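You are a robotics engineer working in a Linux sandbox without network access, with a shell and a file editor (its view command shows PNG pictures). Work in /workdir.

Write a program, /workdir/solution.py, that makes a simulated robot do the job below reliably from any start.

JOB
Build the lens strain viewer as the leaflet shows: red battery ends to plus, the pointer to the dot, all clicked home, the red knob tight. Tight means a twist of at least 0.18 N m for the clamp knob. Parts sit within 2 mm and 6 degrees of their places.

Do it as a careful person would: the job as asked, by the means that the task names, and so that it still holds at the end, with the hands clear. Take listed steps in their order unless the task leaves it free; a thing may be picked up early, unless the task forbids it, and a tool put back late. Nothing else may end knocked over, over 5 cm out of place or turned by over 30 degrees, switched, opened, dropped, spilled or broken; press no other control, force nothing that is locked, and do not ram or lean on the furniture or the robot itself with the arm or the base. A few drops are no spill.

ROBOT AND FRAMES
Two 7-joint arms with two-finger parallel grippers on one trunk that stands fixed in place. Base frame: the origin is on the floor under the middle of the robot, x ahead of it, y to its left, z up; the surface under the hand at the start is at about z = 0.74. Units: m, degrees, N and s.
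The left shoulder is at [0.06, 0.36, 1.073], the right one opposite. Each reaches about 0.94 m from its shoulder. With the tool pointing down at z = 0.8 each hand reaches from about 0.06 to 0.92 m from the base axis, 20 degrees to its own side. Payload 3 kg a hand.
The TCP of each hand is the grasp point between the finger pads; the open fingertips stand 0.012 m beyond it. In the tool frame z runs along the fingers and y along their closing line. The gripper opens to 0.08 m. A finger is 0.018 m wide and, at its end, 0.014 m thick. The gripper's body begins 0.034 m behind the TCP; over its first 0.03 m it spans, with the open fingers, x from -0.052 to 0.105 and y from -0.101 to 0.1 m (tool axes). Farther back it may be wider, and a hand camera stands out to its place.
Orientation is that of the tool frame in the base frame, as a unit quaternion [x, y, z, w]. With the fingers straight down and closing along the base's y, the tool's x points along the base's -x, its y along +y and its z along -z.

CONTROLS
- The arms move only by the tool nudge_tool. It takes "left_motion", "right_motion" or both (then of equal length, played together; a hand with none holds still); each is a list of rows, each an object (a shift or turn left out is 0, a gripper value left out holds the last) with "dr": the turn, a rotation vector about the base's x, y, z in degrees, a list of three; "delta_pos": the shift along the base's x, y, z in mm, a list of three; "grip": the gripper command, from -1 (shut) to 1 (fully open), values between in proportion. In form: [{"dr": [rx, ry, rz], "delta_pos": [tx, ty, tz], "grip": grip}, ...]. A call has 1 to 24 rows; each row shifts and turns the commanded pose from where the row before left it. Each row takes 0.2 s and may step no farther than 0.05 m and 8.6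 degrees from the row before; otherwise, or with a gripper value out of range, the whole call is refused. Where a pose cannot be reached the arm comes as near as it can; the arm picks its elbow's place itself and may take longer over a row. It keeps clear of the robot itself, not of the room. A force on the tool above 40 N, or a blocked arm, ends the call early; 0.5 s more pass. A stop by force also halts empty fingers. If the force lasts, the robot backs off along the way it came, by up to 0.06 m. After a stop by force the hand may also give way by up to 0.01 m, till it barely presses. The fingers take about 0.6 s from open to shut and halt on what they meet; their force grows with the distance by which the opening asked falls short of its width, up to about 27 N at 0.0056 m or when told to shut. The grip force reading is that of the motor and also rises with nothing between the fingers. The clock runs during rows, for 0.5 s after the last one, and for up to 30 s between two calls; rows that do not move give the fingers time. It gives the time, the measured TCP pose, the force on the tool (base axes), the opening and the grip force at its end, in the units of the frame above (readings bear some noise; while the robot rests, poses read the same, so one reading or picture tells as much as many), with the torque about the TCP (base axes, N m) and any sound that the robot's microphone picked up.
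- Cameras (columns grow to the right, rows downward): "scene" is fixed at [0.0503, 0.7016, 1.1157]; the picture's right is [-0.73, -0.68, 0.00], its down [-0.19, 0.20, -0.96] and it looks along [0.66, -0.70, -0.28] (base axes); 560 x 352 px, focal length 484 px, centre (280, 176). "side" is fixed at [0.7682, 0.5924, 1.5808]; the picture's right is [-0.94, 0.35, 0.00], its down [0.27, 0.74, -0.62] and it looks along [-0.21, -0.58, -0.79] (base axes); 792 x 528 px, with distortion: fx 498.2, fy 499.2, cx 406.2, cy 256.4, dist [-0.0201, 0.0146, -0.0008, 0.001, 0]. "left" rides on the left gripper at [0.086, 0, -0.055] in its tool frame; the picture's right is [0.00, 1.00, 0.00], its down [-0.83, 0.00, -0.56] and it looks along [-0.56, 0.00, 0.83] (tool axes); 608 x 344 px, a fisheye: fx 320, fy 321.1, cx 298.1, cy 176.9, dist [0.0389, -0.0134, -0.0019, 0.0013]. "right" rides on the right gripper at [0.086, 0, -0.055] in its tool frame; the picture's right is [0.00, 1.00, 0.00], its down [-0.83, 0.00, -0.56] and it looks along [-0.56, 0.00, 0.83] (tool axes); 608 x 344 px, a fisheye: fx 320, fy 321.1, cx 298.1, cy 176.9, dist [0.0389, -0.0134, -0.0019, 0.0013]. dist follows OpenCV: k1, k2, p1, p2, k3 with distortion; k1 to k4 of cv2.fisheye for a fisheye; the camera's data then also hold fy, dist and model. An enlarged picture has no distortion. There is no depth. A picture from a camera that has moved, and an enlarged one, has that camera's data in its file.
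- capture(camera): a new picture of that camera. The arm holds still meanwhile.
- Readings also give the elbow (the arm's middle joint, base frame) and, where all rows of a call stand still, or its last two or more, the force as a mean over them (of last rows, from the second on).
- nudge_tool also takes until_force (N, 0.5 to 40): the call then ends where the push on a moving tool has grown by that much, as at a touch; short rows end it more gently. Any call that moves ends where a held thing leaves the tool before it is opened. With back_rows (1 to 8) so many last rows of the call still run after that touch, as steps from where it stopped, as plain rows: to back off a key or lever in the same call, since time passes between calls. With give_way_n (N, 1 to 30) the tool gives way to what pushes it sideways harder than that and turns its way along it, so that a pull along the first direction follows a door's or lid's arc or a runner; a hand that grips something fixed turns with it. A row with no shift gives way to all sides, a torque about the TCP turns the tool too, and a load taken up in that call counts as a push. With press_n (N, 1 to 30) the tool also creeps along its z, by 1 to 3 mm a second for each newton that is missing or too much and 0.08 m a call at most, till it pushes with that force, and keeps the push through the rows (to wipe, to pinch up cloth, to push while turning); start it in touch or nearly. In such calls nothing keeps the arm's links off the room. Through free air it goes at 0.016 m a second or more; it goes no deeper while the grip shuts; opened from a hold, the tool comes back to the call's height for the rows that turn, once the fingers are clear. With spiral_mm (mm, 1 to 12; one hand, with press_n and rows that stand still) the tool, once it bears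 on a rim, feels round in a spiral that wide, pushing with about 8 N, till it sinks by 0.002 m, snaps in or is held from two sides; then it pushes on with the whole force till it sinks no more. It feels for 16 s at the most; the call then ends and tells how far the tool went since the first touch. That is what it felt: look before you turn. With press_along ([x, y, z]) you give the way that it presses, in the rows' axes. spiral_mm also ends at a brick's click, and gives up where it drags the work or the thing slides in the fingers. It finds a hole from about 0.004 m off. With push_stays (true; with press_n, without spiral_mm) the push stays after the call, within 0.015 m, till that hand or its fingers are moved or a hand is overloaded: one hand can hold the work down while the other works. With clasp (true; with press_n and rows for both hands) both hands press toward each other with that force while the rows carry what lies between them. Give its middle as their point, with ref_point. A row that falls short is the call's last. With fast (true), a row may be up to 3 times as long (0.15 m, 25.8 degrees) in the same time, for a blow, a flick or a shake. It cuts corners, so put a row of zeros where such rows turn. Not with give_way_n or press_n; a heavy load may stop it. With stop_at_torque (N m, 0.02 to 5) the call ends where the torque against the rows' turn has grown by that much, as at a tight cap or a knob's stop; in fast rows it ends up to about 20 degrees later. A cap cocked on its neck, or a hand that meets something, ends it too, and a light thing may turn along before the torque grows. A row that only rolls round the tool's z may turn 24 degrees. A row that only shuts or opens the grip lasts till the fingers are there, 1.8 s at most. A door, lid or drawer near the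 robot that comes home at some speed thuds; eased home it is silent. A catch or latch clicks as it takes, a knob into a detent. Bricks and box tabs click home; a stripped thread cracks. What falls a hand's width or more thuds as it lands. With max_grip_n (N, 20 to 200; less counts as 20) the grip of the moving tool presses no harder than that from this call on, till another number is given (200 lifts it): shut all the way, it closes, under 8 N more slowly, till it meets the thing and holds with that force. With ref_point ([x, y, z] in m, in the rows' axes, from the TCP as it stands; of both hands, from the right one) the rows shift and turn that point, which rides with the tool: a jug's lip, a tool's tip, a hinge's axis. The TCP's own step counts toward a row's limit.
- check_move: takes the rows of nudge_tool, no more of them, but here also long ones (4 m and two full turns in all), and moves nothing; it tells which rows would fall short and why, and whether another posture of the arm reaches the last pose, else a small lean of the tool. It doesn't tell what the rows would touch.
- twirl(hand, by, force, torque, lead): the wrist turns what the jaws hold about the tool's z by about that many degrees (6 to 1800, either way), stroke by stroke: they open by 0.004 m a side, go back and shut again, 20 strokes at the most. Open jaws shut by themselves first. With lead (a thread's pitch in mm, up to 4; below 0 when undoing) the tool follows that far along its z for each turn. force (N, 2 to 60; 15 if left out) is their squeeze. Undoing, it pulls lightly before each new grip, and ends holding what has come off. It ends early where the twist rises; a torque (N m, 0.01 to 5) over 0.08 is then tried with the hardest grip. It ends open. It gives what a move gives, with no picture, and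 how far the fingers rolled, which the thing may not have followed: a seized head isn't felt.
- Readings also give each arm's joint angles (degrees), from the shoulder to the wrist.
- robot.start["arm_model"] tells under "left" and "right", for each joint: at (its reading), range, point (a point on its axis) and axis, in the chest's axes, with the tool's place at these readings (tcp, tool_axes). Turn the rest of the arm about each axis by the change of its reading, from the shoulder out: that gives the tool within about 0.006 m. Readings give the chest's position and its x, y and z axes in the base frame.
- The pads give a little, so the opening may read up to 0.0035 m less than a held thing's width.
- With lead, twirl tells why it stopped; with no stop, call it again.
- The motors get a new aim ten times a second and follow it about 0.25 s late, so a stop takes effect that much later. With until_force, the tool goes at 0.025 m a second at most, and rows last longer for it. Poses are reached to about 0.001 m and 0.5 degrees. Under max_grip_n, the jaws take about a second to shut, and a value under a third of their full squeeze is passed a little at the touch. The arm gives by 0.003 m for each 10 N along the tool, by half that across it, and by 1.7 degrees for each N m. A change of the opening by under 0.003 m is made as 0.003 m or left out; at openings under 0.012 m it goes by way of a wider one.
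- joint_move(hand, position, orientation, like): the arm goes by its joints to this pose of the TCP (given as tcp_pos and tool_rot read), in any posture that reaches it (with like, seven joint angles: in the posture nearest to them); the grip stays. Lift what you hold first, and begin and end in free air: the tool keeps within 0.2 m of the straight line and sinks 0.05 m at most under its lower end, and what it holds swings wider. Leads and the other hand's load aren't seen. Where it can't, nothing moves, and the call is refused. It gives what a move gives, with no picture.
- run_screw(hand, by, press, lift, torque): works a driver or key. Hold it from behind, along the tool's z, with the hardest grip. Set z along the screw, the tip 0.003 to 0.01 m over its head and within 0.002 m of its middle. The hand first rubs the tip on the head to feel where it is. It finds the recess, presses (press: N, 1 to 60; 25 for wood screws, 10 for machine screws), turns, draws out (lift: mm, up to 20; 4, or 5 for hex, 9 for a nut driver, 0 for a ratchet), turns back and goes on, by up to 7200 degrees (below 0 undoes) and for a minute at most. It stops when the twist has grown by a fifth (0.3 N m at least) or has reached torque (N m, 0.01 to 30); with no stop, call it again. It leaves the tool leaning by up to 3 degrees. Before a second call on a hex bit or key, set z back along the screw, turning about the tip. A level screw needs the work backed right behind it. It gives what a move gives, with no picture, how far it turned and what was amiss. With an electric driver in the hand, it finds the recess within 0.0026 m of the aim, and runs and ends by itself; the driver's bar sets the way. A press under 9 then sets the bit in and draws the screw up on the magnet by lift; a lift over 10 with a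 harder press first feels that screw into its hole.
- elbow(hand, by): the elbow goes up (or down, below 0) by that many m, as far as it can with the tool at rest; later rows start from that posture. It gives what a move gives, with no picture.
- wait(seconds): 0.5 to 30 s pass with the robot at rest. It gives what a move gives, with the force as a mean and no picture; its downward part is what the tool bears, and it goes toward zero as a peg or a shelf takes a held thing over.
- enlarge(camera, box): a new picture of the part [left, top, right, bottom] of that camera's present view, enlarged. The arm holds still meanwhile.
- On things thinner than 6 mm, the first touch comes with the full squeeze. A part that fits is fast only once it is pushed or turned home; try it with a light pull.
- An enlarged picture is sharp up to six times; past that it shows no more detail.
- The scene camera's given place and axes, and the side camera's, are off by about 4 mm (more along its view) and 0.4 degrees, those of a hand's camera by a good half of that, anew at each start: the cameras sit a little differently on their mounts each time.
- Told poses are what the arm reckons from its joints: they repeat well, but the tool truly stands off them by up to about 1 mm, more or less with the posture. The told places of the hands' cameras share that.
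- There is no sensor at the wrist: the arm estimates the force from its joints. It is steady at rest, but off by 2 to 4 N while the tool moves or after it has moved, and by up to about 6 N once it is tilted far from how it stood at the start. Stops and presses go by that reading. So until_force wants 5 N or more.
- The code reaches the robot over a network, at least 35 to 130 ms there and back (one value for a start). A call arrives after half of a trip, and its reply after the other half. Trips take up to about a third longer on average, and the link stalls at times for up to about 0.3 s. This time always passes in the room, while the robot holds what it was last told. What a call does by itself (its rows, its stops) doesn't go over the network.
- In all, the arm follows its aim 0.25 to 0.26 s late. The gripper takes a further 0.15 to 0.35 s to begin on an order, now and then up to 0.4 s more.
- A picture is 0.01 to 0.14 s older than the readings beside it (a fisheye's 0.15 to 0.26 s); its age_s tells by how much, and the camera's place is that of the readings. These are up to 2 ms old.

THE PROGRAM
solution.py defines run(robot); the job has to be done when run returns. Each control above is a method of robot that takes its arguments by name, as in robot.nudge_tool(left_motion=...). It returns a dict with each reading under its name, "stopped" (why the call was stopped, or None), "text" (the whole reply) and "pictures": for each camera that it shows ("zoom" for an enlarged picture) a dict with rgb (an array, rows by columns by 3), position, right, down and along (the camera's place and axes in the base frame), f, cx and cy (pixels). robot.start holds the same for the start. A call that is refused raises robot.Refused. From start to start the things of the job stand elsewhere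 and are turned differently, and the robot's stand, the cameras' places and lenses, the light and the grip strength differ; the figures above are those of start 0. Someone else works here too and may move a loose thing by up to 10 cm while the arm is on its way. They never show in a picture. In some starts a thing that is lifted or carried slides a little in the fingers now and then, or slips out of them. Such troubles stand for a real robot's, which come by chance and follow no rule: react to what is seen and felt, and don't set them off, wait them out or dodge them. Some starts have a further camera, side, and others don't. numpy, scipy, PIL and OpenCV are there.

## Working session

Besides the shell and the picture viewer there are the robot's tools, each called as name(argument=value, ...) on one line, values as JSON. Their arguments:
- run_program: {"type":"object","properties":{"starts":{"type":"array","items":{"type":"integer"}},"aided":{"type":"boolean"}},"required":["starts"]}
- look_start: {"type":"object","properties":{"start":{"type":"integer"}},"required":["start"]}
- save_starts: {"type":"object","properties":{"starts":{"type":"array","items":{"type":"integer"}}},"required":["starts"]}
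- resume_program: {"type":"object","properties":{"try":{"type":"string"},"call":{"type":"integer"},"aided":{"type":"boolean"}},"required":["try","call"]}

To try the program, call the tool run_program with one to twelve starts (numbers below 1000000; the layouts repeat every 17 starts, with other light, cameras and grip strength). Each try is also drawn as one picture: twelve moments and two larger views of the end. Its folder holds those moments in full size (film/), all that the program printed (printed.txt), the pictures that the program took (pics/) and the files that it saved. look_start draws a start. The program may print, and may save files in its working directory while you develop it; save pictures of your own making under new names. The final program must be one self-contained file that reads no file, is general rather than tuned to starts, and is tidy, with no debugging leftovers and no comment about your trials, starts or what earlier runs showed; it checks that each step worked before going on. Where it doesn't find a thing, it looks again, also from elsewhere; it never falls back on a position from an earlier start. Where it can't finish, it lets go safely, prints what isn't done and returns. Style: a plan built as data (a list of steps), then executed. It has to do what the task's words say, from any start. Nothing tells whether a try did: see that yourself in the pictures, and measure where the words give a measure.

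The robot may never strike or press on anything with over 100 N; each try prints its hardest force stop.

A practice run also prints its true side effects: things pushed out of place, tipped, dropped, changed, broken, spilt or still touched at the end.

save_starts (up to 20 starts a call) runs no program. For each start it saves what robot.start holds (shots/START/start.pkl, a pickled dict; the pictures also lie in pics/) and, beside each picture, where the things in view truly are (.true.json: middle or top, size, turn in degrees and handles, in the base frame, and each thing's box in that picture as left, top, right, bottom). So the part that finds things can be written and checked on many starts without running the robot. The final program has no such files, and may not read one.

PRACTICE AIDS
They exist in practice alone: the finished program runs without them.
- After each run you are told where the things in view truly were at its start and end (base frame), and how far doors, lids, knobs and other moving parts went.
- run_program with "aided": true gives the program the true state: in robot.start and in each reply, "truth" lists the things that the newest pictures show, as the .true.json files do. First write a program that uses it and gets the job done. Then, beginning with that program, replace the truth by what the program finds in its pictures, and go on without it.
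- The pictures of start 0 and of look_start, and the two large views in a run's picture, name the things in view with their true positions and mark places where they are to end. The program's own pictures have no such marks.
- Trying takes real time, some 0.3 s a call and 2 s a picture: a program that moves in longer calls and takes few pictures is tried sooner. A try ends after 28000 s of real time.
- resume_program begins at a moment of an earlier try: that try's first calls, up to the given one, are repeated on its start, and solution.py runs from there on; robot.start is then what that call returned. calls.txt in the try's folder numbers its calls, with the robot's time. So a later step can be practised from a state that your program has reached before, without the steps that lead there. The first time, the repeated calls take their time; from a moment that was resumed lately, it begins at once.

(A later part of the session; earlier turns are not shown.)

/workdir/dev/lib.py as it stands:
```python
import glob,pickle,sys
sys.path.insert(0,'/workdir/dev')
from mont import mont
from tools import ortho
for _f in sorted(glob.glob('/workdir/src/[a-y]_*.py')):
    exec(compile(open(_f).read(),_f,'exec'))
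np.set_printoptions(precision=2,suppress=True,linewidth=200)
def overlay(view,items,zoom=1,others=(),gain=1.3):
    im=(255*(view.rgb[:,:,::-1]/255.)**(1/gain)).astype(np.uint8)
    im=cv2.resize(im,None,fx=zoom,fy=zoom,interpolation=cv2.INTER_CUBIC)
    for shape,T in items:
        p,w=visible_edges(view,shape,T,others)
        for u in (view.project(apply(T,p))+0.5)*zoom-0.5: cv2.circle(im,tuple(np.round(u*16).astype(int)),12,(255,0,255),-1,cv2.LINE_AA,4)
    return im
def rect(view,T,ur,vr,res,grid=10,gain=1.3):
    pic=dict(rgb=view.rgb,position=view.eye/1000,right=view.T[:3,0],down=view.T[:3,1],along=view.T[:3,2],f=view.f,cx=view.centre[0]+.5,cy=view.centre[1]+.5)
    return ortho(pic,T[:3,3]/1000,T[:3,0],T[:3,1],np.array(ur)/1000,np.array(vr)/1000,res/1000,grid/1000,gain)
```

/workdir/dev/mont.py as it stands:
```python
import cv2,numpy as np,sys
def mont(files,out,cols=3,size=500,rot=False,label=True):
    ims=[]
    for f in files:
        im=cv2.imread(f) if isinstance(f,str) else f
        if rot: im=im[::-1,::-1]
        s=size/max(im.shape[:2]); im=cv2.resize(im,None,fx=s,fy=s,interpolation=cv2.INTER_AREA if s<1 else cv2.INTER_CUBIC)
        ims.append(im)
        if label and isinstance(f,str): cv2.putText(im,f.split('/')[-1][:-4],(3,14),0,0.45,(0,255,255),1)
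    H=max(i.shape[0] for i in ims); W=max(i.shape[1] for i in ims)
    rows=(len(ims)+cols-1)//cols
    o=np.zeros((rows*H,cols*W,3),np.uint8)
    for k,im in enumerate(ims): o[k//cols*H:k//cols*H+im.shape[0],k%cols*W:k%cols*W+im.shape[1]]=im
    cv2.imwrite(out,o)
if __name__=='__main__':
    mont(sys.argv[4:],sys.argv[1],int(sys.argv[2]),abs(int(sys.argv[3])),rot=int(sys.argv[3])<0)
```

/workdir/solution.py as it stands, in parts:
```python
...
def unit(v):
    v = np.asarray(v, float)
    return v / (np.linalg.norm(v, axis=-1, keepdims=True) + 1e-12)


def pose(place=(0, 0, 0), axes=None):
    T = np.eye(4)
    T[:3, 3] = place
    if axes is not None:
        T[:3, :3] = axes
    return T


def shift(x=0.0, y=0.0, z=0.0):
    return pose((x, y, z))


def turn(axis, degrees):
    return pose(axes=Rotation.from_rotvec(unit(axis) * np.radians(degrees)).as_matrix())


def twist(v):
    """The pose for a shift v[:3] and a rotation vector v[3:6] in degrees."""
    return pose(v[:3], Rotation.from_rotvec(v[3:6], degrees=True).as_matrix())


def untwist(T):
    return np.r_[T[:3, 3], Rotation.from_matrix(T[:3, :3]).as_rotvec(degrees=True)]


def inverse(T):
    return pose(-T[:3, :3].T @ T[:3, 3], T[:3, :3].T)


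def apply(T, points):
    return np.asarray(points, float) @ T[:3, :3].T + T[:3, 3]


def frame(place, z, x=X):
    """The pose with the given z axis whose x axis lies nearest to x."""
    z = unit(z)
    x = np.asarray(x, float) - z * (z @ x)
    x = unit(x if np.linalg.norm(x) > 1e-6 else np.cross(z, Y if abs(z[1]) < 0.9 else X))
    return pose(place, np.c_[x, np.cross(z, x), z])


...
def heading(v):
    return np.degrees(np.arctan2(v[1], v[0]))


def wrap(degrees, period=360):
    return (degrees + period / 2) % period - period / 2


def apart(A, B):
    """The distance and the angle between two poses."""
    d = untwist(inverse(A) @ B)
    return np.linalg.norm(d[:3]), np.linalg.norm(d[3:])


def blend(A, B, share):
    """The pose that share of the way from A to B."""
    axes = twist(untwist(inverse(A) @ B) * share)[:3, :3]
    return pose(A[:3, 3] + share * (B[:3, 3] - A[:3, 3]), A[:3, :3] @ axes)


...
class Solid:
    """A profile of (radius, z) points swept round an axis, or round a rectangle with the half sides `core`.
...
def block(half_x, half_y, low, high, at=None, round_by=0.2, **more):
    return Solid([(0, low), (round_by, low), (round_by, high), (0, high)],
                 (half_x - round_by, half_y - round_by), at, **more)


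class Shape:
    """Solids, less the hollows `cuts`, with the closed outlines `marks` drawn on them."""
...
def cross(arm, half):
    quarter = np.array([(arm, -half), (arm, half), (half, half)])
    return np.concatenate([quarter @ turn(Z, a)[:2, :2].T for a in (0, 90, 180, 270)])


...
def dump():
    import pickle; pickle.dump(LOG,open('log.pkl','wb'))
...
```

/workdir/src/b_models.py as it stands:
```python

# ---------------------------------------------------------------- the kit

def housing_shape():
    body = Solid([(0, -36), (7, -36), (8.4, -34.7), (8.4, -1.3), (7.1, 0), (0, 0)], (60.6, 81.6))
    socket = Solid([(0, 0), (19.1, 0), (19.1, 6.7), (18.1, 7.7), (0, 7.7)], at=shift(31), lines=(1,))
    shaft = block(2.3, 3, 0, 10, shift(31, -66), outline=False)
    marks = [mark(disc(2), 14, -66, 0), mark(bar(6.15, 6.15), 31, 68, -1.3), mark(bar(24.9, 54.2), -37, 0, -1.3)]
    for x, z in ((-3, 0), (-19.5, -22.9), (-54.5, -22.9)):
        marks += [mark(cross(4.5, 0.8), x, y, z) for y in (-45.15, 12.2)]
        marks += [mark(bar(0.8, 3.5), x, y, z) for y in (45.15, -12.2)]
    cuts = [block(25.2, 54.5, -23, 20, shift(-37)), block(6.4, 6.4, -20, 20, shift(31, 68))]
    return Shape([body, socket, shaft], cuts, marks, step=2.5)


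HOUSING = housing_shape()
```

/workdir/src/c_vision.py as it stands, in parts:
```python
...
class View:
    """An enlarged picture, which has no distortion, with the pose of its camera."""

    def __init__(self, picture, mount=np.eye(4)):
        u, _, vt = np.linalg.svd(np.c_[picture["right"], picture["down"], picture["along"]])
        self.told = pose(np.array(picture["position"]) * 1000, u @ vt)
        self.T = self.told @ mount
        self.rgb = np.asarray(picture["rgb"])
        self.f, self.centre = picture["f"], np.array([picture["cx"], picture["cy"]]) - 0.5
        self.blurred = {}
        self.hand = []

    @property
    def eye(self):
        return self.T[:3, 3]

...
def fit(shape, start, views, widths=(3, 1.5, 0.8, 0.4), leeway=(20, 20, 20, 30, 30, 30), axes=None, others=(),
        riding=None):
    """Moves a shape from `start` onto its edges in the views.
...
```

```bash
cd /workdir
cat >> src/b_models.py <<'E'


# ---------------------------------------------------------------- the hand, in its tool frame

LENS = frame((86, 0, -55), (-0.5624, 0, 0.8269), Y)
FINGER = Shape([block(9, 7.25, -6, 12, shift(y=7.25), round_by=1),
                block(10, 4, -11, 11, shift(0, 16, -14) @ turn(X, 30)),
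                block(11, 7.5, -35, -22, shift(y=18.5))])
PALM = Shape([block(20, 104, -158, -34, round_by=5),
              block(13, 18, -82, -43, shift(-40)),
              block(13, 15, -25, 1, LENS @ turn(Z, 90)),
              block(32, 6, -6, 6, shift(52, 0, -82) @ turn(Y, -22)),
              Solid([(0, -290), (46, -290), (46, -105), (0, -105)])], step=4)


def fingers(tool, gap):
    return [(FINGER, tool @ turn(Z, a) @ shift(y=gap / 2)) for a in (0, 180)]


def finger_points(gap):
    return np.concatenate([apply(T, shape.points) for shape, T in fingers(np.eye(4), gap)])


def upright(place, yaw=0.0, pitch=0.0):
    """A tool pose with the fingers down, leaning back toward the camera's side by pitch."""
    return shift(*place) @ turn(Z, yaw) @ turn(Y, 180 + pitch)


def looking_at(point, distance, yaw, pitch):
    """The tool pose that puts a point on the camera's axis."""
    return upright(point - apply(upright((0, 0, 0), yaw, pitch) @ LENS, (0, 0, distance)), yaw, pitch)

E
cat > src/e_arm.py <<'E'

# ---------------------------------------------------------------- an arm

class Trouble(Exception):
    """A move or a step did not go as planned."""


class Chain:
    """The joints of one arm. Its postures keep the elbow at its highest."""
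    FREE = [0, 1, 3, 4, 5, 6]

    def __init__(self, model, chest):
        self.at = np.array(model["at"])
        self.low, self.high = np.array(model["range"]).T
        self.low[3], self.low[5] = 22, 6
        self.points = apply(chest, np.array(model["point"]) * 1000)
        self.axes = unit(model["axis"]) @ chest[:3, :3].T
        x, _, z = model["tool_axes"]
        self.tool = chest @ frame(np.array(model["tcp"]) * 1000, z, np.array(x))

    def forward(self, joints):
        """The tool's pose, and a point on the axis and the axis of each joint."""
        turns = Rotation.from_rotvec(self.axes * np.radians(joints - self.at)[:, None]).as_matrix()
        T, points, axes = np.eye(4), np.empty((7, 3)), np.empty((7, 3))
        for k, (p, R) in enumerate(zip(self.points, turns)):
            points[k], axes[k] = T[:3, :3] @ p + T[:3, 3], T[:3, :3] @ self.axes[k]
            T = T @ pose(p - R @ p, R)
        return T @ self.tool, points, axes

    def solve(self, goal, near=None):
        """The joint angles for a tool pose, or None where it lies too close to a joint's limit."""
        if near is None:
            joints = np.array([0, 20, 0, 105, 0, 60, 0.0])
            for k, own, wanted in ((0, X, goal[:3, 3] - self.points[0]), (6, None, goal[:3, 1])):
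                own = self.forward(joints)[0][:3, 1] if own is None else own
                joints[k] = wrap(heading(wanted) - heading(own)) * np.sign(self.axes[k, 2])
        else:
            joints = near.copy()
        for _ in range(40):
            T, points, axes = self.forward(joints)
            miss = np.r_[(goal[:3, 3] - T[:3, 3]) / 300, cv2.Rodrigues(goal[:3, :3] @ T[:3, :3].T)[0].ravel()]
            if np.abs(miss).max() < 0.003:
                if near is None:
                    middle = (self.low + self.high) / 2
                    joints = wrap(joints - middle) + middle
                return joints if self.slack(joints) > 6 else None
            J = np.c_[np.cross(axes, T[:3, 3] - points) / 300, axes][self.FREE].T
            step = np.degrees(J.T @ np.linalg.solve(J @ J.T + 1e-3 * np.eye(6), miss))
            joints[self.FREE] += step * min(1, 20 / np.abs(step).max())
        return None

    def slack(self, joints):
        return np.minimum(joints - self.low, self.high - joints).min()

    def links(self, joints):
        """Centres and radii of balls that cover the forearm and the wrist."""
        tool, points, axes = self.forward(joints)
        forearm = np.linspace(points[3], points[4], 6)
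        wrist = [points[5] + 55 * axes[5], points[5] - 55 * axes[5], apply(tool, (0, 0, -210))]
        return np.r_[forearm, wrist], np.r_[np.full(6, 68), 58, 58, 58]


class Arm:
    """One arm with its gripper and camera. `aim` follows the pose that the arm was last told to hold."""

    def __init__(self, link, side):
        self.link, self.side = link, side
        self.out = 1 if side == "left" else -1
        start = link.robot.start
        chest = pose(np.array(start["chest position"]) * 1000, np.array(start["chest axes"]).T)
        self.chain = Chain(start["arm_model"][side], chest)
        self.lens = start["pictures"][side]
        self.mount = np.eye(4)
        self.aim = self.tool
        self.load = None

    def reading(self, name):
        return np.array(self.link.reading[f"{self.side}_{name}"], float)

    @property
    def tool(self):
        return pose(self.reading("tcp_pos") * 1000, Rotation.from_quat(self.reading("tool_rot")).as_matrix())

    @property
    def gap(self):
        return float(self.reading("finger_gap")) * 1000

    def nudge(self, rows, **options):
        """Plays rows; gives the reason of an early end, or None."""
        for first in range(0, len(rows), 24):
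            self.link.call("nudge_tool", **{f"{self.side}_motion": rows[first:first + 24]}, **options)
            if self.link.reading["stopped"]:
                self.aim = self.tool
                return self.link.reading["stopped"]
        return None

    def rows_through(self, poses, step):
        rows, here = [], self.aim
        for goal in poses:
            move = np.r_[goal[:3, 3] - here[:3, 3], untwist(goal @ inverse(here))[3:]]
            count = int(np.ceil(max(np.linalg.norm(move[:3]) / step, np.linalg.norm(move[3:]) / 8, 1e-6)))
            rows += [{"delta_pos": list(move[:3] / count), "dr": list(move[3:] / count)}] * count
            here = goal
        return rows

    def follow(self, poses, step=40, **options):
        """Moves through the poses; gives the reason of an early end, or None."""
        rows = self.rows_through(poses, step)
        self.aim = poses[-1]
        return self.nudge(rows, **options)

    def move(self, poses, step=40):
        """Moves through free air and makes sure of the arrival."""
        for _ in range(3):
            stop = self.follow(poses, step)
            if stop:
                raise Trouble(f"the {self.side} arm was stopped: {stop}")
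            distance, turned = apart(self.tool, poses[-1])
            if distance < 2.5 and turned < 1.5:
                return
            self.aim, poses = self.tool, poses[-1:]
            if distance > 25 or turned > 8:
                break
        raise Trouble(f"the {self.side} arm fell short of its pose")

    def slide(self, by, step=10, **options):
        return self.follow([shift(*by) @ self.aim], step, **options)

    def trim(self, goal, within=0.3, free=None, tries=5):
        """Works off what the arm misses of a pose close by, but for a miss along `free`."""
        for attempt in range(tries):
            miss = goal[:3, 3] - self.tool[:3, 3]
            spin = untwist(goal @ inverse(self.tool))[3:]
            across = miss if free is None else miss - free * (miss @ free)
            if np.linalg.norm(across) < within and np.linalg.norm(miss) < 1.2 and np.linalg.norm(spin) < 0.5:
                return
            gain = 1.0 if attempt == 0 and np.linalg.norm(miss) > 1.5 else 0.7
            axes = twist(np.r_[0, 0, 0, gain * spin])[:3, :3] @ self.aim[:3, :3]
            self.follow([pose(self.aim[:3, 3] + gain * miss, axes)], 5)

    def rest(self, rows=2):
        self.nudge([{"delta_pos": [0, 0, 0]}] * rows)

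    def open_to(self, gap):
        self.nudge([{"grip": float(np.clip(gap / 40 - 1, -1, 1))}])

    def look(self, point, radius):
        """An enlarged picture of what lies within the radius of a point."""
        lens = self.lens
        p = apply(inverse(self.tool @ LENS @ self.mount), point)
        off = np.arctan2(np.hypot(p[0], p[1]), p[2])
        bent = off * (1 + sum(k * off ** (2 * i + 2) for i, k in enumerate(lens["dist"])))
        middle = np.array([lens["cx"], lens["cy"]]) + lens["f"] * bent * unit(p[:2])
        size = np.array(lens["rgb"].shape[1::-1], float)
        middle = np.clip(middle, 12, size - 12)
        half = np.minimum(max(45, lens["f"] * np.arctan(radius / np.linalg.norm(p))), np.minimum(middle, size - middle))
        box = [float(v) for v in np.r_[middle - half, middle + half].round(2)]
        picture = self.link.robot.enlarge(camera=self.side, box=box)["pictures"]["zoom"]
        view = View(picture)
        view.tool = pose(self.tool[:3, 3], (view.T @ inverse(LENS))[:3, :3])
        view.T = view.tool @ LENS @ self.mount
        view.hand = fingers(view.tool, self.gap)
        return view


class Link:
    """The robot and its newest readings."""

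    def __init__(self, robot):
        self.robot, self.reading = robot, robot.start

    def call(self, name, **arguments):
        self.reading = getattr(self.robot, name)(**arguments)
        return self.reading

E
python3 - <<'E'
import re
p='/workdir/src/c_vision.py'; s=open(p).read()
s=s.replace('''    def __init__(self, picture, mount=np.eye(4)):''','''    def __init__(self, picture):''').replace('''        self.told = pose(np.array(picture["position"]) * 1000, u @ vt)
        self.T = self.told @ mount
''','''        self.T = pose(np.array(picture["position"]) * 1000, u @ vt)
''').replace("        self.hand = []\n","        self.tool, self.hand = None, []\n")
open(p,'w').write(s)
E
cat > dev/hooks.py <<'E'

# ---- dev hooks (not in the final program)
import pickle, os
np.set_printoptions(precision=2,suppress=True,linewidth=200)
LOG=[]; TAG=['']
_look=Arm.look
def _logged_look(self,point,radius):
    v=_look(self,point,radius)
    e=dict(tag=TAG[0],side=self.side,T=v.T,tool=v.tool,gap=self.gap,f=v.f,centre=v.centre,mount=self.mount,point=np.array(point),radius=radius,
           clock=self.link.reading['clock'],truth=self.link.reading.get('truth'),joints=self.reading('joint angles'),
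           other={s:(self.link.reading[s+'_tcp_pos'],self.link.reading[s+'_tool_rot'],self.link.reading[s+'_finger_gap']) for s in('left','right')})
    with open('log.pkl','ab') as f: pickle.dump(e,f)
    v.index=len(LOG); LOG.append(1)
    return v
Arm.look=_logged_look
def show(a,tag=''):
    r=a.link.reading; h=a.side
    print(tag,r['clock'],r['stopped'] and r['stopped'][:70],a.tool[:3,3],r[h+'_force'],r[h+'_moment'],'gap',a.gap,r[h+'_finger_force'],{k:v for k,v in r.items() if not k.startswith(('left','right','chest','text','pictures','truth','clock','stopped','stops so','hardest'))} or '')
E
cat >> dev/lib.py <<'E'
def load(run):
    run=glob.glob('/workdir/runs/%s*'%run)[0] if not run.startswith('/') else run
    E=[]
    with open(run+'/log.pkl','rb') as f:
        while True:
            try: E.append(pickle.load(f))
            except EOFError: break
    pics=sorted(glob.glob(run+'/pics/*_zoom.png'),key=lambda p:int(p.split('/')[-1].split('_')[0]))[-len(E):]
    V=[]
    for i,(e,p) in enumerate(zip(E,pics)):
        v=View.__new__(View); v.__dict__.update(e); v.rgb=np.ascontiguousarray(cv2.imread(p)[:,:,::-1]); v.blurred={}; v.hand=fingers(v.tool,v.gap); v.file=p; v.index=i
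        V.append(v)
    return V
E
cat > dev/rig.py <<'E'
def via(a,T,z=980):
    A=a.aim.copy(); A[2,3]=max(z,A[2,3]); B=T.copy(); B[2,3]=max(z,B[2,3])
    qa,qb=a.chain.solve(A),a.chain.solve(B)
    if qa is None or qb is None:
        print('no ik',qa,qb); mid=[]
    else:
        n=int(np.abs(qb-qa).max()/30)+1
        mid=[pose(blend(A,B,k/n)[:3,3],a.chain.forward(qa+(qb-qa)*k/n)[0][:3,:3]) for k in range(1,n)]
    a.move([A,*mid,B,T]); a.rest(1)
    q=a.chain.solve(T)
    if q is not None and a.chain.forward(q)[1][3][2]-a.reading('elbow')[2]*1000>25: print('elbow low',q,a.reading('joint angles'))
def park(a): via(a,upright((430,a.out*360,1060)))
def calibrate(a,H):
    sg=a.out; seen=[]; TAG[0]='housing'
    for d,yaw,pitch in [(220,0,30),(200,0,0),(220,-110*sg,25),(220,50*sg,10)]:
        via(a,looking_at(H[:3,3],d,yaw,pitch),960); v=a.look(H[:3,3],125)
        T,sh=fit(HOUSING,H,[v],(8,5,3,1.5,0.8,0.5)); seen.append((v.T,inverse(v.T)@T))
    def res(x):
        G=H@shift(*x[6:9])@turn(Z,x[9])
        return np.concatenate([untwist(inverse(G)@c@twist(x[:6])@rel)/[.3,.3,.3,.1,.1,.07] for c,rel in seen]+[x[:6]/[2,2,2.5,.25,.25,.25],x[8:9]/0.5])
    r=least_squares(res,np.zeros(10)); print('calib',a.side,r.x.round(2),r.cost)
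    a.mount=twist(r.x[:6]); park(a)
    return H@shift(*r.x[6:9])@turn(Z,r.x[9])
def setup(robot):
    link=Link(robot); L,R=Arm(link,'left'),Arm(link,'right'); TT={t['name']:t for t in robot.start['truth']}
    C=np.array(TT['viewer housing']['centre'])*1000; H=shift(C[0],C[1],778)
    park(L); park(R); calibrate(L,H); calibrate(R,H)
    return link,L,R,TT,H
E
cat > dev/mk.sh <<'E'
#!/bin/bash
cd /workdir; cat src/[a-y]_*.py dev/hooks.py "$@" > solution.py
E
chmod +x dev/mk.sh; cat > dev/t1.py <<'E'
def run(robot):
    link,L,R,TT,H=setup(robot)
    P=np.array([500,0,1080.])
    for name,a,gz,w in [('dimmer knob',R,8,24),('clamp knob',R,9,28),('diffuser cup',R,15,46),('teal filter ring',R,9,55),('yellow filter ring',R,10,52),('eyepiece',R,7,48),('lamp module',R,4,26),('battery',L,7,14),('battery cover',L,12,7),('filter arm',L,5,24),('square column',L,44,10)]:
        t=TT[name]; c=np.array(t['centre'])*1000; o=L if a is R else R; sg=a.out; rad=35 if a is R else 75
        yaw=0 if a is R else wrap(t['yaw']+30,180)-30
        G=upright(c+[0,0,gz],yaw)
        if name=='filter arm': G=shift(0,15,0)@G
        a.open_to(w+14); via(a,G@shift(z=-50),1000); TAG[0]='pre '+name; a.look(c,rad+5)
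        a.trim(G@shift(z=-50)); e0=a.tool[:3,3]-G[:3,3]
        a.slide((0,0,-50),until_force=15); print(e0,a.tool[:3,3]-G[:3,3]); a.open_to(0); show(a,name); G=a.tool
        a.slide((0,0,40)); a.rest(); TAG[0]='own '+name; a.look(apply(a.tool,(0,0,8)),rad+5)
        Q=P+[0,60*sg,0]
        via(a,upright(Q,-45*sg),1030); q=Q-[0,0,gz]
        look=np.array([0,sg,0.]); A=frame(q-look*(190 if a is R else 230),look,np.cross(look,Z))
        A=max((A@turn(Z,k)@inverse(LENS) for k in (0,180)),key=lambda T:T[2,0])
        B=shift(0,-60*sg,0)@A
        o.move([blend(o.aim,B,0.5),B,A]); o.rest(); TAG[0]='side '+name; o.look(q,rad)
        a.move([upright(Q,0)]); a.rest(); TAG[0]='side2 '+name; o.look(q,rad)
        a.move([shift(*Q)@turn(X,-45*sg)@upright((0,0,0))]); a.rest(); TAG[0]='under '+name; o.look(apply(a.tool,(0,0,gz)),rad)
        a.move([upright(Q,0)]); o.move([B,upright((430,o.out*360,1060))])
        via(a,G@shift(z=-30),1030); a.trim(G@shift(z=-30)); a.slide((0,0,-30),until_force=8); a.open_to(w+10); a.slide((0,0,60))
        if name=='lamp module': park(a)
E
dev/mk.sh dev/rig.py dev/t1.py; python3 - <<'E'
import sys,time; sys.path.insert(0,'/workdir/dev')
from lib import *
class Rb: start=pickle.load(open('/workdir/shots/0/start.pkl','rb'))
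l=Link(Rb)
for s in('left','right'):
    a=Arm(l,s); t=time.time()
    for T in (a.tool,upright((430,a.out*360,1060)),upright((680,0,800),-150*a.out),upright((680,0,800),90*a.out),frame((500,0,1050),[0,-a.out,0],-X)): print(a.chain.solve(T))
    print(time.time()-t)
E
```

```text
[ 15.8  -13.96   0.   133.35  -0.03  60.5   15.91]
[  0.06 -30.98   0.   150.81   0.    60.16   0.04]
[  30.17   49.96    0.     83.84   -0.     46.19 -119.85]
None
[ 21.51   6.91   0.   135.72 107.37  77.15 -54.59]
0.005228281021118164
[ 10.79 -13.65   0.   136.91  -0.    56.74  10.82]
[ -0.06 -31.05   0.   150.87   0.    60.19  -0.04]
[  30.1    49.88    0.     83.99   -0.01   46.13 -119.88]
None
[ 21.41   6.83   0.   135.83 107.34  77.2  -54.63]
0.005169868469238281
```

run_program(starts=[8], aided=true)

```text
start 8: the program crashed; ended at 442 s after 291 calls; force stops 1, the hardest at 50 N; side effects: viewer column is still touched; picture: runs/009_start8/film.png
truly, at the start (base frame, m): diffuser cup middle [0.5, -0.228, 0.766], turned -151.0 degrees; teal filter ring middle [0.678, -0.387, 0.758], turned 148.0 degrees; filter arm middle [0.654, 0.303, 0.771], turned -90.0 degrees; yellow filter ring middle [0.496, -0.342, 0.761], turned 0.0 degrees; eyepiece middle [0.593, -0.37, 0.766], turned 167.0 degrees; battery middle [0.517, 0.164, 0.759], turned -41.0 degrees; battery middle [0.596, 0.18, 0.759], turned -66.0 degrees; battery cover middle [0.563, 0.311, 0.761], turned -90.0 degrees; lamp module middle [0.771, -0.21, 0.751], turned -159.0 degrees; square column middle [0.649, 0.181, 0.821], turned -90.0 degrees; clamp knob middle [0.602, -0.265, 0.759], turned -118.0 degrees; dimmer knob middle [0.668, -0.254, 0.76], turned -24.0 degrees; right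 strain viewer parts board middle [0.595, -0.279, 0.75], turned -93.0 degrees; left strain viewer parts board middle [0.579, 0.261, 0.755], turned -90.0 degrees; viewer housing middle [0.629, 0.005, 0.764], turned -90.0 degrees
truly, at the end (base frame, m): diffuser cup middle [0.499, -0.228, 0.766], turned -151.0 degrees; teal filter ring middle [0.667, -0.388, 0.758], turned 143.0 degrees; filter arm middle [0.654, 0.303, 0.771], turned -90.0 degrees; yellow filter ring middle [0.496, -0.343, 0.761], turned 0.0 degrees; eyepiece middle [0.593, -0.37, 0.766], turned 168.0 degrees; battery middle [0.518, 0.164, 0.759], turned -41.0 degrees; battery middle [0.595, 0.18, 0.759], turned -66.0 degrees; battery cover middle [0.564, 0.311, 0.761], turned -90.0 degrees; lamp module middle [0.771, -0.209, 0.751], turned -159.0 degrees; square column middle [0.651, 0.181, 0.821], turned -90.0 degrees; clamp knob middle [0.601, -0.265, 0.759], turned -118.0 degrees; dimmer knob middle [0.668, -0.254, 0.76], turned -24.0 degrees; left strain viewer parts board middle [0.579, 0.261, 0.755], turned -90.0 degrees; viewer housing middle [0.629, 0.005, 0.764], turned -90.0 degrees; right strain viewer parts board middle [0.595, -0.279, 0.75], turned -93.0 degrees; strain viewer leaflet middle [0.915, -0.061, 0.873], turned -99.0 degrees
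calib left [ 0.76  2.4   1.43 -0.11 -0.    0.06 -0.08 -0.13 -0.12 -0.01] 2.9349383424574813
no ik [ -0.   -31.07   0.   150.89   0.    60.17  -0.  ] None
no ik None [ 33.93  24.46   0.   101.64  -0.    53.91  33.94]
calib right [-1.18  2.23  1.74 -0.06 -0.13 -0.04  0.04  0.13 -0.05  0.06] 2.0745098943319187
[-0.3 -0.3 50.5] [-0.3  0.   0.4]
dimmer knob 76.3 None [ 667.7 -254.1  768.5] [0.9, 1.1, 1.6] [0.04, -0.01, 0.07] gap 23.0 29.0 
[ 0.1  0.5 50.7] [-0.4 -0.1  0.2]
clamp knob 128.8 None [ 601.6 -265.1  768.4] [0.8, 0.9, 0.4] [-0.14, 0.03, 0.25] gap 26.599999999999998 29.2 
[ 0.   0.1 50.1] [ 0.1 -0.1 -0.2]
diffuser cup 178.4 None [ 500.  -228.2  780.7] [-0.3, 0.4, 0.7] [-0.15, 0.08, 0.14] gap 45.1 28.6 
[ 0.2 -0.1 50.1] [ 0.4 -0.3  0.1]
teal filter ring 232.0 None [ 678.2 -387.4  766.9] [-0.1, 1.0, 0.3] [-0.19, -0.13, -0.03] gap 54.4 29.3 
[ 0.   0.2 50. ] [-0.1 -0.6  0.5]
yellow filter ring 284.2 None [ 495.9 -342.6  771.5] [-0.2, 0.5, -0.8] [-0.15, -0.1, 0.11] gap 51.2 28.7 
[ 0.   0.  49.8] [-0.3 -0.1  0.2]
eyepiece 336.8 None [ 592.6 -370.1  773.2] [-0.6, -0.2, 0.0] [0.02, -0.16, 0.2] gap 46.699999999999996 28.9 
[-0.2  0.3 50.4] [0.2 0.7 0.9]
lamp module 391.3 None [ 771.2 -209.2  755.4] [-0.6, 0.7, 1.9] [-0.11, -0.21, 0.2] gap 25.0 28.9 
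Traceback (most recent call last):
  File "solution.py", line 644, in run
    a.open_to(w+14); via(a,G@shift(z=-50),1000); TAG[0]='pre '+name; a.look(c,rad+5)
                     ~~~^^^^^^^^^^^^^^^^^^^^^^^
  File "solution.py", line 616, in via
    a.move([A,*mid,B,T]); a.rest(1)
    ~~~~~~^^^^^^^^^^^^^^
  File "solution.py", line 531, in move
    raise Trouble(f"the {self.side} arm was stopped: {stop}")
<run_path>.Trouble: the left arm was stopped: stopped in row 1 (left hand): the force on the tool passed its limit at 50 N (the readings are from after the stop); the commanded pose is now the measured one
```

```bash
cd /workdir && ls && wc -l src/*.py dev/*.py && ls runs
```

```text
dev
pics
runs
shots
solution.py
src
start0
  237 src/a_geom.py
   48 src/b_models.py
  129 src/c_vision.py
  175 src/e_arm.py
   56 dev/arm0.py
   55 dev/ba.py
   58 dev/base.py
   33 dev/dims.py
   18 dev/he.py
   24 dev/hfit.py
   12 dev/hfit2.py
   18 dev/hooks.py
   30 dev/lib.py
   16 dev/mont.py
   28 dev/rig.py
   23 dev/t1.py
   22 dev/tools.py
  982 total
002_start0
003_start0
004_start0
005_start0
006_start0
006_start13
007_start8
008_start8
009_start8
```

```bash
cd /workdir && cat src/a_geom.py src/b_models.py
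```

```text
"""Builds the lens strain viewer with two arms and their hand cameras.

Lengths are in mm and angles in degrees. A pose is a 4 x 4 matrix in the base frame.
"""
import cv2
import numpy as np
from scipy.optimize import least_squares
from scipy.spatial.transform import Rotation

X, Y, Z = np.eye(3)


# ---------------------------------------------------------------- poses

def unit(v):
    v = np.asarray(v, float)
    return v / (np.linalg.norm(v, axis=-1, keepdims=True) + 1e-12)


def pose(place=(0, 0, 0), axes=None):
    T = np.eye(4)
    T[:3, 3] = place
    if axes is not None:
        T[:3, :3] = axes
    return T


def shift(x=0.0, y=0.0, z=0.0):
    return pose((x, y, z))


def turn(axis, degrees):
    return pose(axes=Rotation.from_rotvec(unit(axis) * np.radians(degrees)).as_matrix())


def twist(v):
    """The pose for a shift v[:3] and a rotation vector v[3:6] in degrees."""
    return pose(v[:3], Rotation.from_rotvec(v[3:6], degrees=True).as_matrix())


def untwist(T):
    return np.r_[T[:3, 3], Rotation.from_matrix(T[:3, :3]).as_rotvec(degrees=True)]


def inverse(T):
    return pose(-T[:3, :3].T @ T[:3, 3], T[:3, :3].T)


def apply(T, points):
    return np.asarray(points, float) @ T[:3, :3].T + T[:3, 3]


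def frame(place, z, x=X):
    """The pose with the given z axis whose x axis lies nearest to x."""
    z = unit(z)
    x = np.asarray(x, float) - z * (z @ x)
    x = unit(x if np.linalg.norm(x) > 1e-6 else np.cross(z, Y if abs(z[1]) < 0.9 else X))
    return pose(place, np.c_[x, np.cross(z, x), z])


def angle(a, b):
    return np.degrees(np.arccos(np.clip(unit(a) @ unit(b), -1, 1)))


def heading(v):
    return np.degrees(np.arctan2(v[1], v[0]))


def wrap(degrees, period=360):
    return (degrees + period / 2) % period - period / 2


def apart(A, B):
    """The distance and the angle between two poses."""
    d = untwist(inverse(A) @ B)
    return np.linalg.norm(d[:3]), np.linalg.norm(d[3:])


def blend(A, B, share):
    """The pose that share of the way from A to B."""
    axes = twist(untwist(inverse(A) @ B) * share)[:3, :3]
    return pose(A[:3, 3] + share * (B[:3, 3] - A[:3, 3]), A[:3, :3] @ axes)


# ---------------------------------------------------------------- shapes

class Solid:
    """A profile of (radius, z) points swept round an axis, or round a rectangle with the half sides `core`.

    The profile runs from the underside outward and up. `lines` numbers the points whose rings show
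    as edges from any side; other rings count only where they bound the outline.
    """
    GRID, RIM = 0.2, 12.0

    def __init__(self, profile, core=(0, 0), at=None, lines=(), outline=True):
        self.profile, self.core = np.array(profile, float), np.array(core, float)
        self.at = np.eye(4) if at is None else at
        self.lines, self.outline = lines, outline
        filled = self.profile.copy()
        filled[filled[:, 0] == 0, 0] = -self.core.min() - self.RIM - 1
        self.low = np.array([-self.core.min() - 1, filled[:, 1].min() - self.RIM])
        self.high = filled.max(0) + self.RIM
        inside = np.zeros(np.ceil((self.high - self.low) / self.GRID).astype(int)[::-1] + 1, np.uint8)
        cv2.fillPoly(inside, [np.round((filled - self.low) / self.GRID).astype(np.int32)], 1)
        depth = cv2.distanceTransform(inside, cv2.DIST_L2, cv2.DIST_MASK_PRECISE)
        away = cv2.distanceTransform(1 - inside, cv2.DIST_L2, cv2.DIST_MASK_PRECISE)
        self.table = (away - np.maximum(depth - 1, 0)) * self.GRID

    def distance(self, points):
        p = apply(inverse(self.at), points)
        u, v = np.abs(p[..., 0]) - self.core[0], np.abs(p[..., 1]) - self.core[1]
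        r = np.hypot(np.maximum(u, 0), np.maximum(v, 0)) + np.minimum(np.maximum(u, v), 0)
        r0, z0 = np.minimum(r, self.high[0]), np.clip(p[..., 2], self.low[1], self.high[1])
        near = self.table[((z0 - self.low[1]) / self.GRID + 0.5).astype(int),
                          ((r0 - self.low[0]) / self.GRID + 0.5).astype(int)]
        return near + np.hypot(r - r0, p[..., 2] - z0)

    def ring(self, r, z, step):
        """Points round the solid at a profile point, with their outward directions."""
        count = 4 * max(1, int(round(np.pi * r / 2 / step)))
        a = (np.arange(count) + 0.5) * 2 * np.pi / count
        out = np.c_[np.cos(a), np.sin(a)]
        base, outs = [np.sign(out) * self.core], [out]
        for k in (0, 1):
            n = int(round(2 * self.core[k] / step))
            along = ((np.arange(n) + 0.5) / max(n, 1) * 2 - 1) * self.core[k]
            for side in (-1, 1):
                base.append(np.outer(along, np.eye(2)[k]) + side * self.core[1 - k] * np.eye(2)[1 - k])
                outs.append(np.tile(side * np.eye(2)[1 - k], (n, 1)))
        out = np.concatenate(outs)
        return np.c_[np.concatenate(base) + r * out, np.full(len(out), z)], np.c_[out, np.zeros(len(out))]

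    def surface(self, step):
        points = [self.profile[-1:]]
        for a, b in zip(self.profile[:-1], self.profile[1:]):
            points.append(np.linspace(a, b, int(np.ceil(np.linalg.norm(b - a) / step)), endpoint=False))
        return apply(self.at, np.concatenate([self.ring(r, z, step)[0] for r, z in np.concatenate(points)]))

    def edges(self, eye, step):
        """Points and directions of the edges that would show to an eye if nothing were in the way."""
        eye = apply(inverse(self.at), eye)
        run = np.diff(self.profile, axis=0)
        normal = unit(np.c_[run[:, 1], -run[:, 0]])
        points, ways = [np.zeros((0, 3))], [np.zeros((0, 3))]
        for k, (r, z) in enumerate(self.profile[1:-1], 1):
            convex = run[k - 1, 0] * run[k, 1] > run[k - 1, 1] * run[k, 0]
            if k not in self.lines and not (convex and self.outline):
                continue
            p, out = self.ring(r, z, step)
            front = [((eye - p) * (n[0] * out + n[1] * Z)).sum(1) > 0 for n in normal[k - 1:k + 1]]
            keep = front[0] | front[1] if k in self.lines else front[0] != front[1]
            points.append(p[keep])
            ways.append(np.cross(Z, out[keep]))
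        corners = {(a * self.core[0], b * self.core[1]) for a in (-1, 1) for b in (-1, 1)}
        for (r, z), d, n in zip(self.profile, run, normal):
            count = int(np.linalg.norm(d) / step + 0.3)
            if n[0] < 0.2 or count == 0 or not self.outline:
                continue
            for corner in map(np.array, corners):
                e = eye[:2] - corner
                cosine = (r - n[1] * (eye[2] - z) / n[0]) / (np.linalg.norm(e) + 1e-9)
                for side in (-1, 1) if abs(cosine) < 1 else ():
                    a = np.arctan2(e[1], e[0]) + side * np.arccos(cosine)
                    out = np.array([np.cos(a), np.sin(a)])
                    if (out * corner >= 0).all():
                        way = np.r_[d[0] * out, d[1]]
                        points.append(np.r_[corner + r * out, z] + np.outer((np.arange(count) + 0.5) / count, way))
                        ways.append(np.tile(unit(way), (count, 1)))
        return apply(self.at, np.concatenate(points)), np.concatenate(ways) @ self.at[:3, :3].T


def block(half_x, half_y, low, high, at=None, round_by=0.2, **more):
    return Solid([(0, low), (round_by, low), (round_by, high), (0, high)],
                 (half_x - round_by, half_y - round_by), at, **more)


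class Shape:
    """Solids, less the hollows `cuts`, with the closed outlines `marks` drawn on them."""

    def __init__(self, solids, cuts=(), marks=(), step=1.5):
        self.solids, self.cuts, self.step = solids, cuts, step
        self.points = np.concatenate([s.surface(2 * step) for s in solids])
        self.reach = np.linalg.norm(self.points, axis=1).max()
        points, ways = [np.zeros((0, 3))], [np.zeros((0, 3))]
        for corners in marks:
            for a, b in zip(corners, np.roll(corners, -1, 0)):
                count = max(1, int(np.linalg.norm(b - a) / min(step, 1.5)))
                points.append(a + np.outer((np.arange(count) + 0.5) / count, b - a))
                ways.append(np.tile(unit(b - a), (count, 1)))
        self.marks = np.concatenate(points), np.concatenate(ways)

    def distance(self, points):
        d = np.min([s.distance(points) for s in self.solids], 0)
        for cut in self.cuts:
            d = np.maximum(d, -cut.distance(points))
        return d

    def edges(self, eye):
        found = [s.edges(eye, self.step) for s in self.solids] + [self.marks]
        return np.concatenate([f[0] for f in found]), np.concatenate([f[1] for f in found])


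def clearance(points, bodies, limit=50.0):
    """How far each point is from the nearest of the (shape, pose) bodies, up to the limit."""
    d = np.full(points.shape[:-1], float(limit))
    for shape, T in bodies:
        near = ((points - T[:3, 3]) ** 2).sum(-1) < (shape.reach + limit) ** 2
        if near.any():
            d[near] = np.minimum(d[near], shape.distance(apply(inverse(T), points[near])))
    return d


def in_sight(points, eye, bodies, margin=-0.25):
    """Which points no body hides from the eye."""
    steps = np.r_[0.6, 1.2, 2, 3, 4.5, np.arange(6, 30, 2.0), np.arange(30, 130, 4.0)]
    steps = steps[steps < np.linalg.norm(eye - points, axis=1).min(initial=999) - 40]
    rays = points[:, None] + steps[:, None] * unit(eye - points)[:, None]
    return clearance(rays, bodies, 5).min(1, initial=5) > margin


def mark(corners, x, y, z):
    return np.c_[np.array(corners, float), np.zeros(len(corners))] + (x, y, z)


def bar(half_x, half_y):
    return [(-half_x, -half_y), (half_x, -half_y), (half_x, half_y), (-half_x, half_y)]


def cross(arm, half):
    quarter = np.array([(arm, -half), (arm, half), (half, half)])
    return np.concatenate([quarter @ turn(Z, a)[:2, :2].T for a in (0, 90, 180, 270)])


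def disc(radius):
    a = np.linspace(0, 2 * np.pi, 16, endpoint=False)
    return radius * np.c_[np.cos(a), np.sin(a)]


# ---------------------------------------------------------------- the kit

def housing_shape():
    body = Solid([(0, -36), (7, -36), (8.4, -34.7), (8.4, -1.3), (7.1, 0), (0, 0)], (60.6, 81.6))
    socket = Solid([(0, 0), (19.1, 0), (19.1, 6.7), (18.1, 7.7), (0, 7.7)], at=shift(31), lines=(1,))
    shaft = block(2.3, 3, 0, 10, shift(31, -66), outline=False)
    marks = [mark(disc(2), 14, -66, 0), mark(bar(6.15, 6.15), 31, 68, -1.3), mark(bar(24.9, 54.2), -37, 0, -1.3)]
    for x, z in ((-3, 0), (-19.5, -22.9), (-54.5, -22.9)):
        marks += [mark(cross(4.5, 0.8), x, y, z) for y in (-45.15, 12.2)]
        marks += [mark(bar(0.8, 3.5), x, y, z) for y in (45.15, -12.2)]
    cuts = [block(25.2, 54.5, -23, 20, shift(-37)), block(6.4, 6.4, -20, 20, shift(31, 68))]
    return Shape([body, socket, shaft], cuts, marks, step=2.5)


HOUSING = housing_shape()


# ---------------------------------------------------------------- the hand, in its tool frame

LENS = frame((86, 0, -55), (-0.5624, 0, 0.8269), Y)
FINGER = Shape([block(9, 7.25, -6, 12, shift(y=7.25), round_by=1),
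                block(10, 4, -11, 11, shift(0, 16, -14) @ turn(X, 30)),
                block(11, 7.5, -35, -22, shift(y=18.5))])
PALM = Shape([block(20, 104, -158, -34, round_by=5),
              block(13, 18, -82, -43, shift(-40)),
              block(13, 15, -25, 1, LENS @ turn(Z, 90)),
              block(32, 6, -6, 6, shift(52, 0, -82) @ turn(Y, -22)),
              Solid([(0, -290), (46, -290), (46, -105), (0, -105)])], step=4)


def fingers(tool, gap):
    return [(FINGER, tool @ turn(Z, a) @ shift(y=gap / 2)) for a in (0, 180)]


def finger_points(gap):
    return np.concatenate([apply(T, shape.points) for shape, T in fingers(np.eye(4), gap)])


def upright(place, yaw=0.0, pitch=0.0):
    """A tool pose with the fingers down, leaning back toward the camera's side by pitch."""
    return shift(*place) @ turn(Z, yaw) @ turn(Y, 180 + pitch)


def looking_at(point, distance, yaw, pitch):
    """The tool pose that puts a point on the camera's axis."""
    return upright(point - apply(upright((0, 0, 0), yaw, pitch) @ LENS, (0, 0, distance)), yaw, pitch)
```

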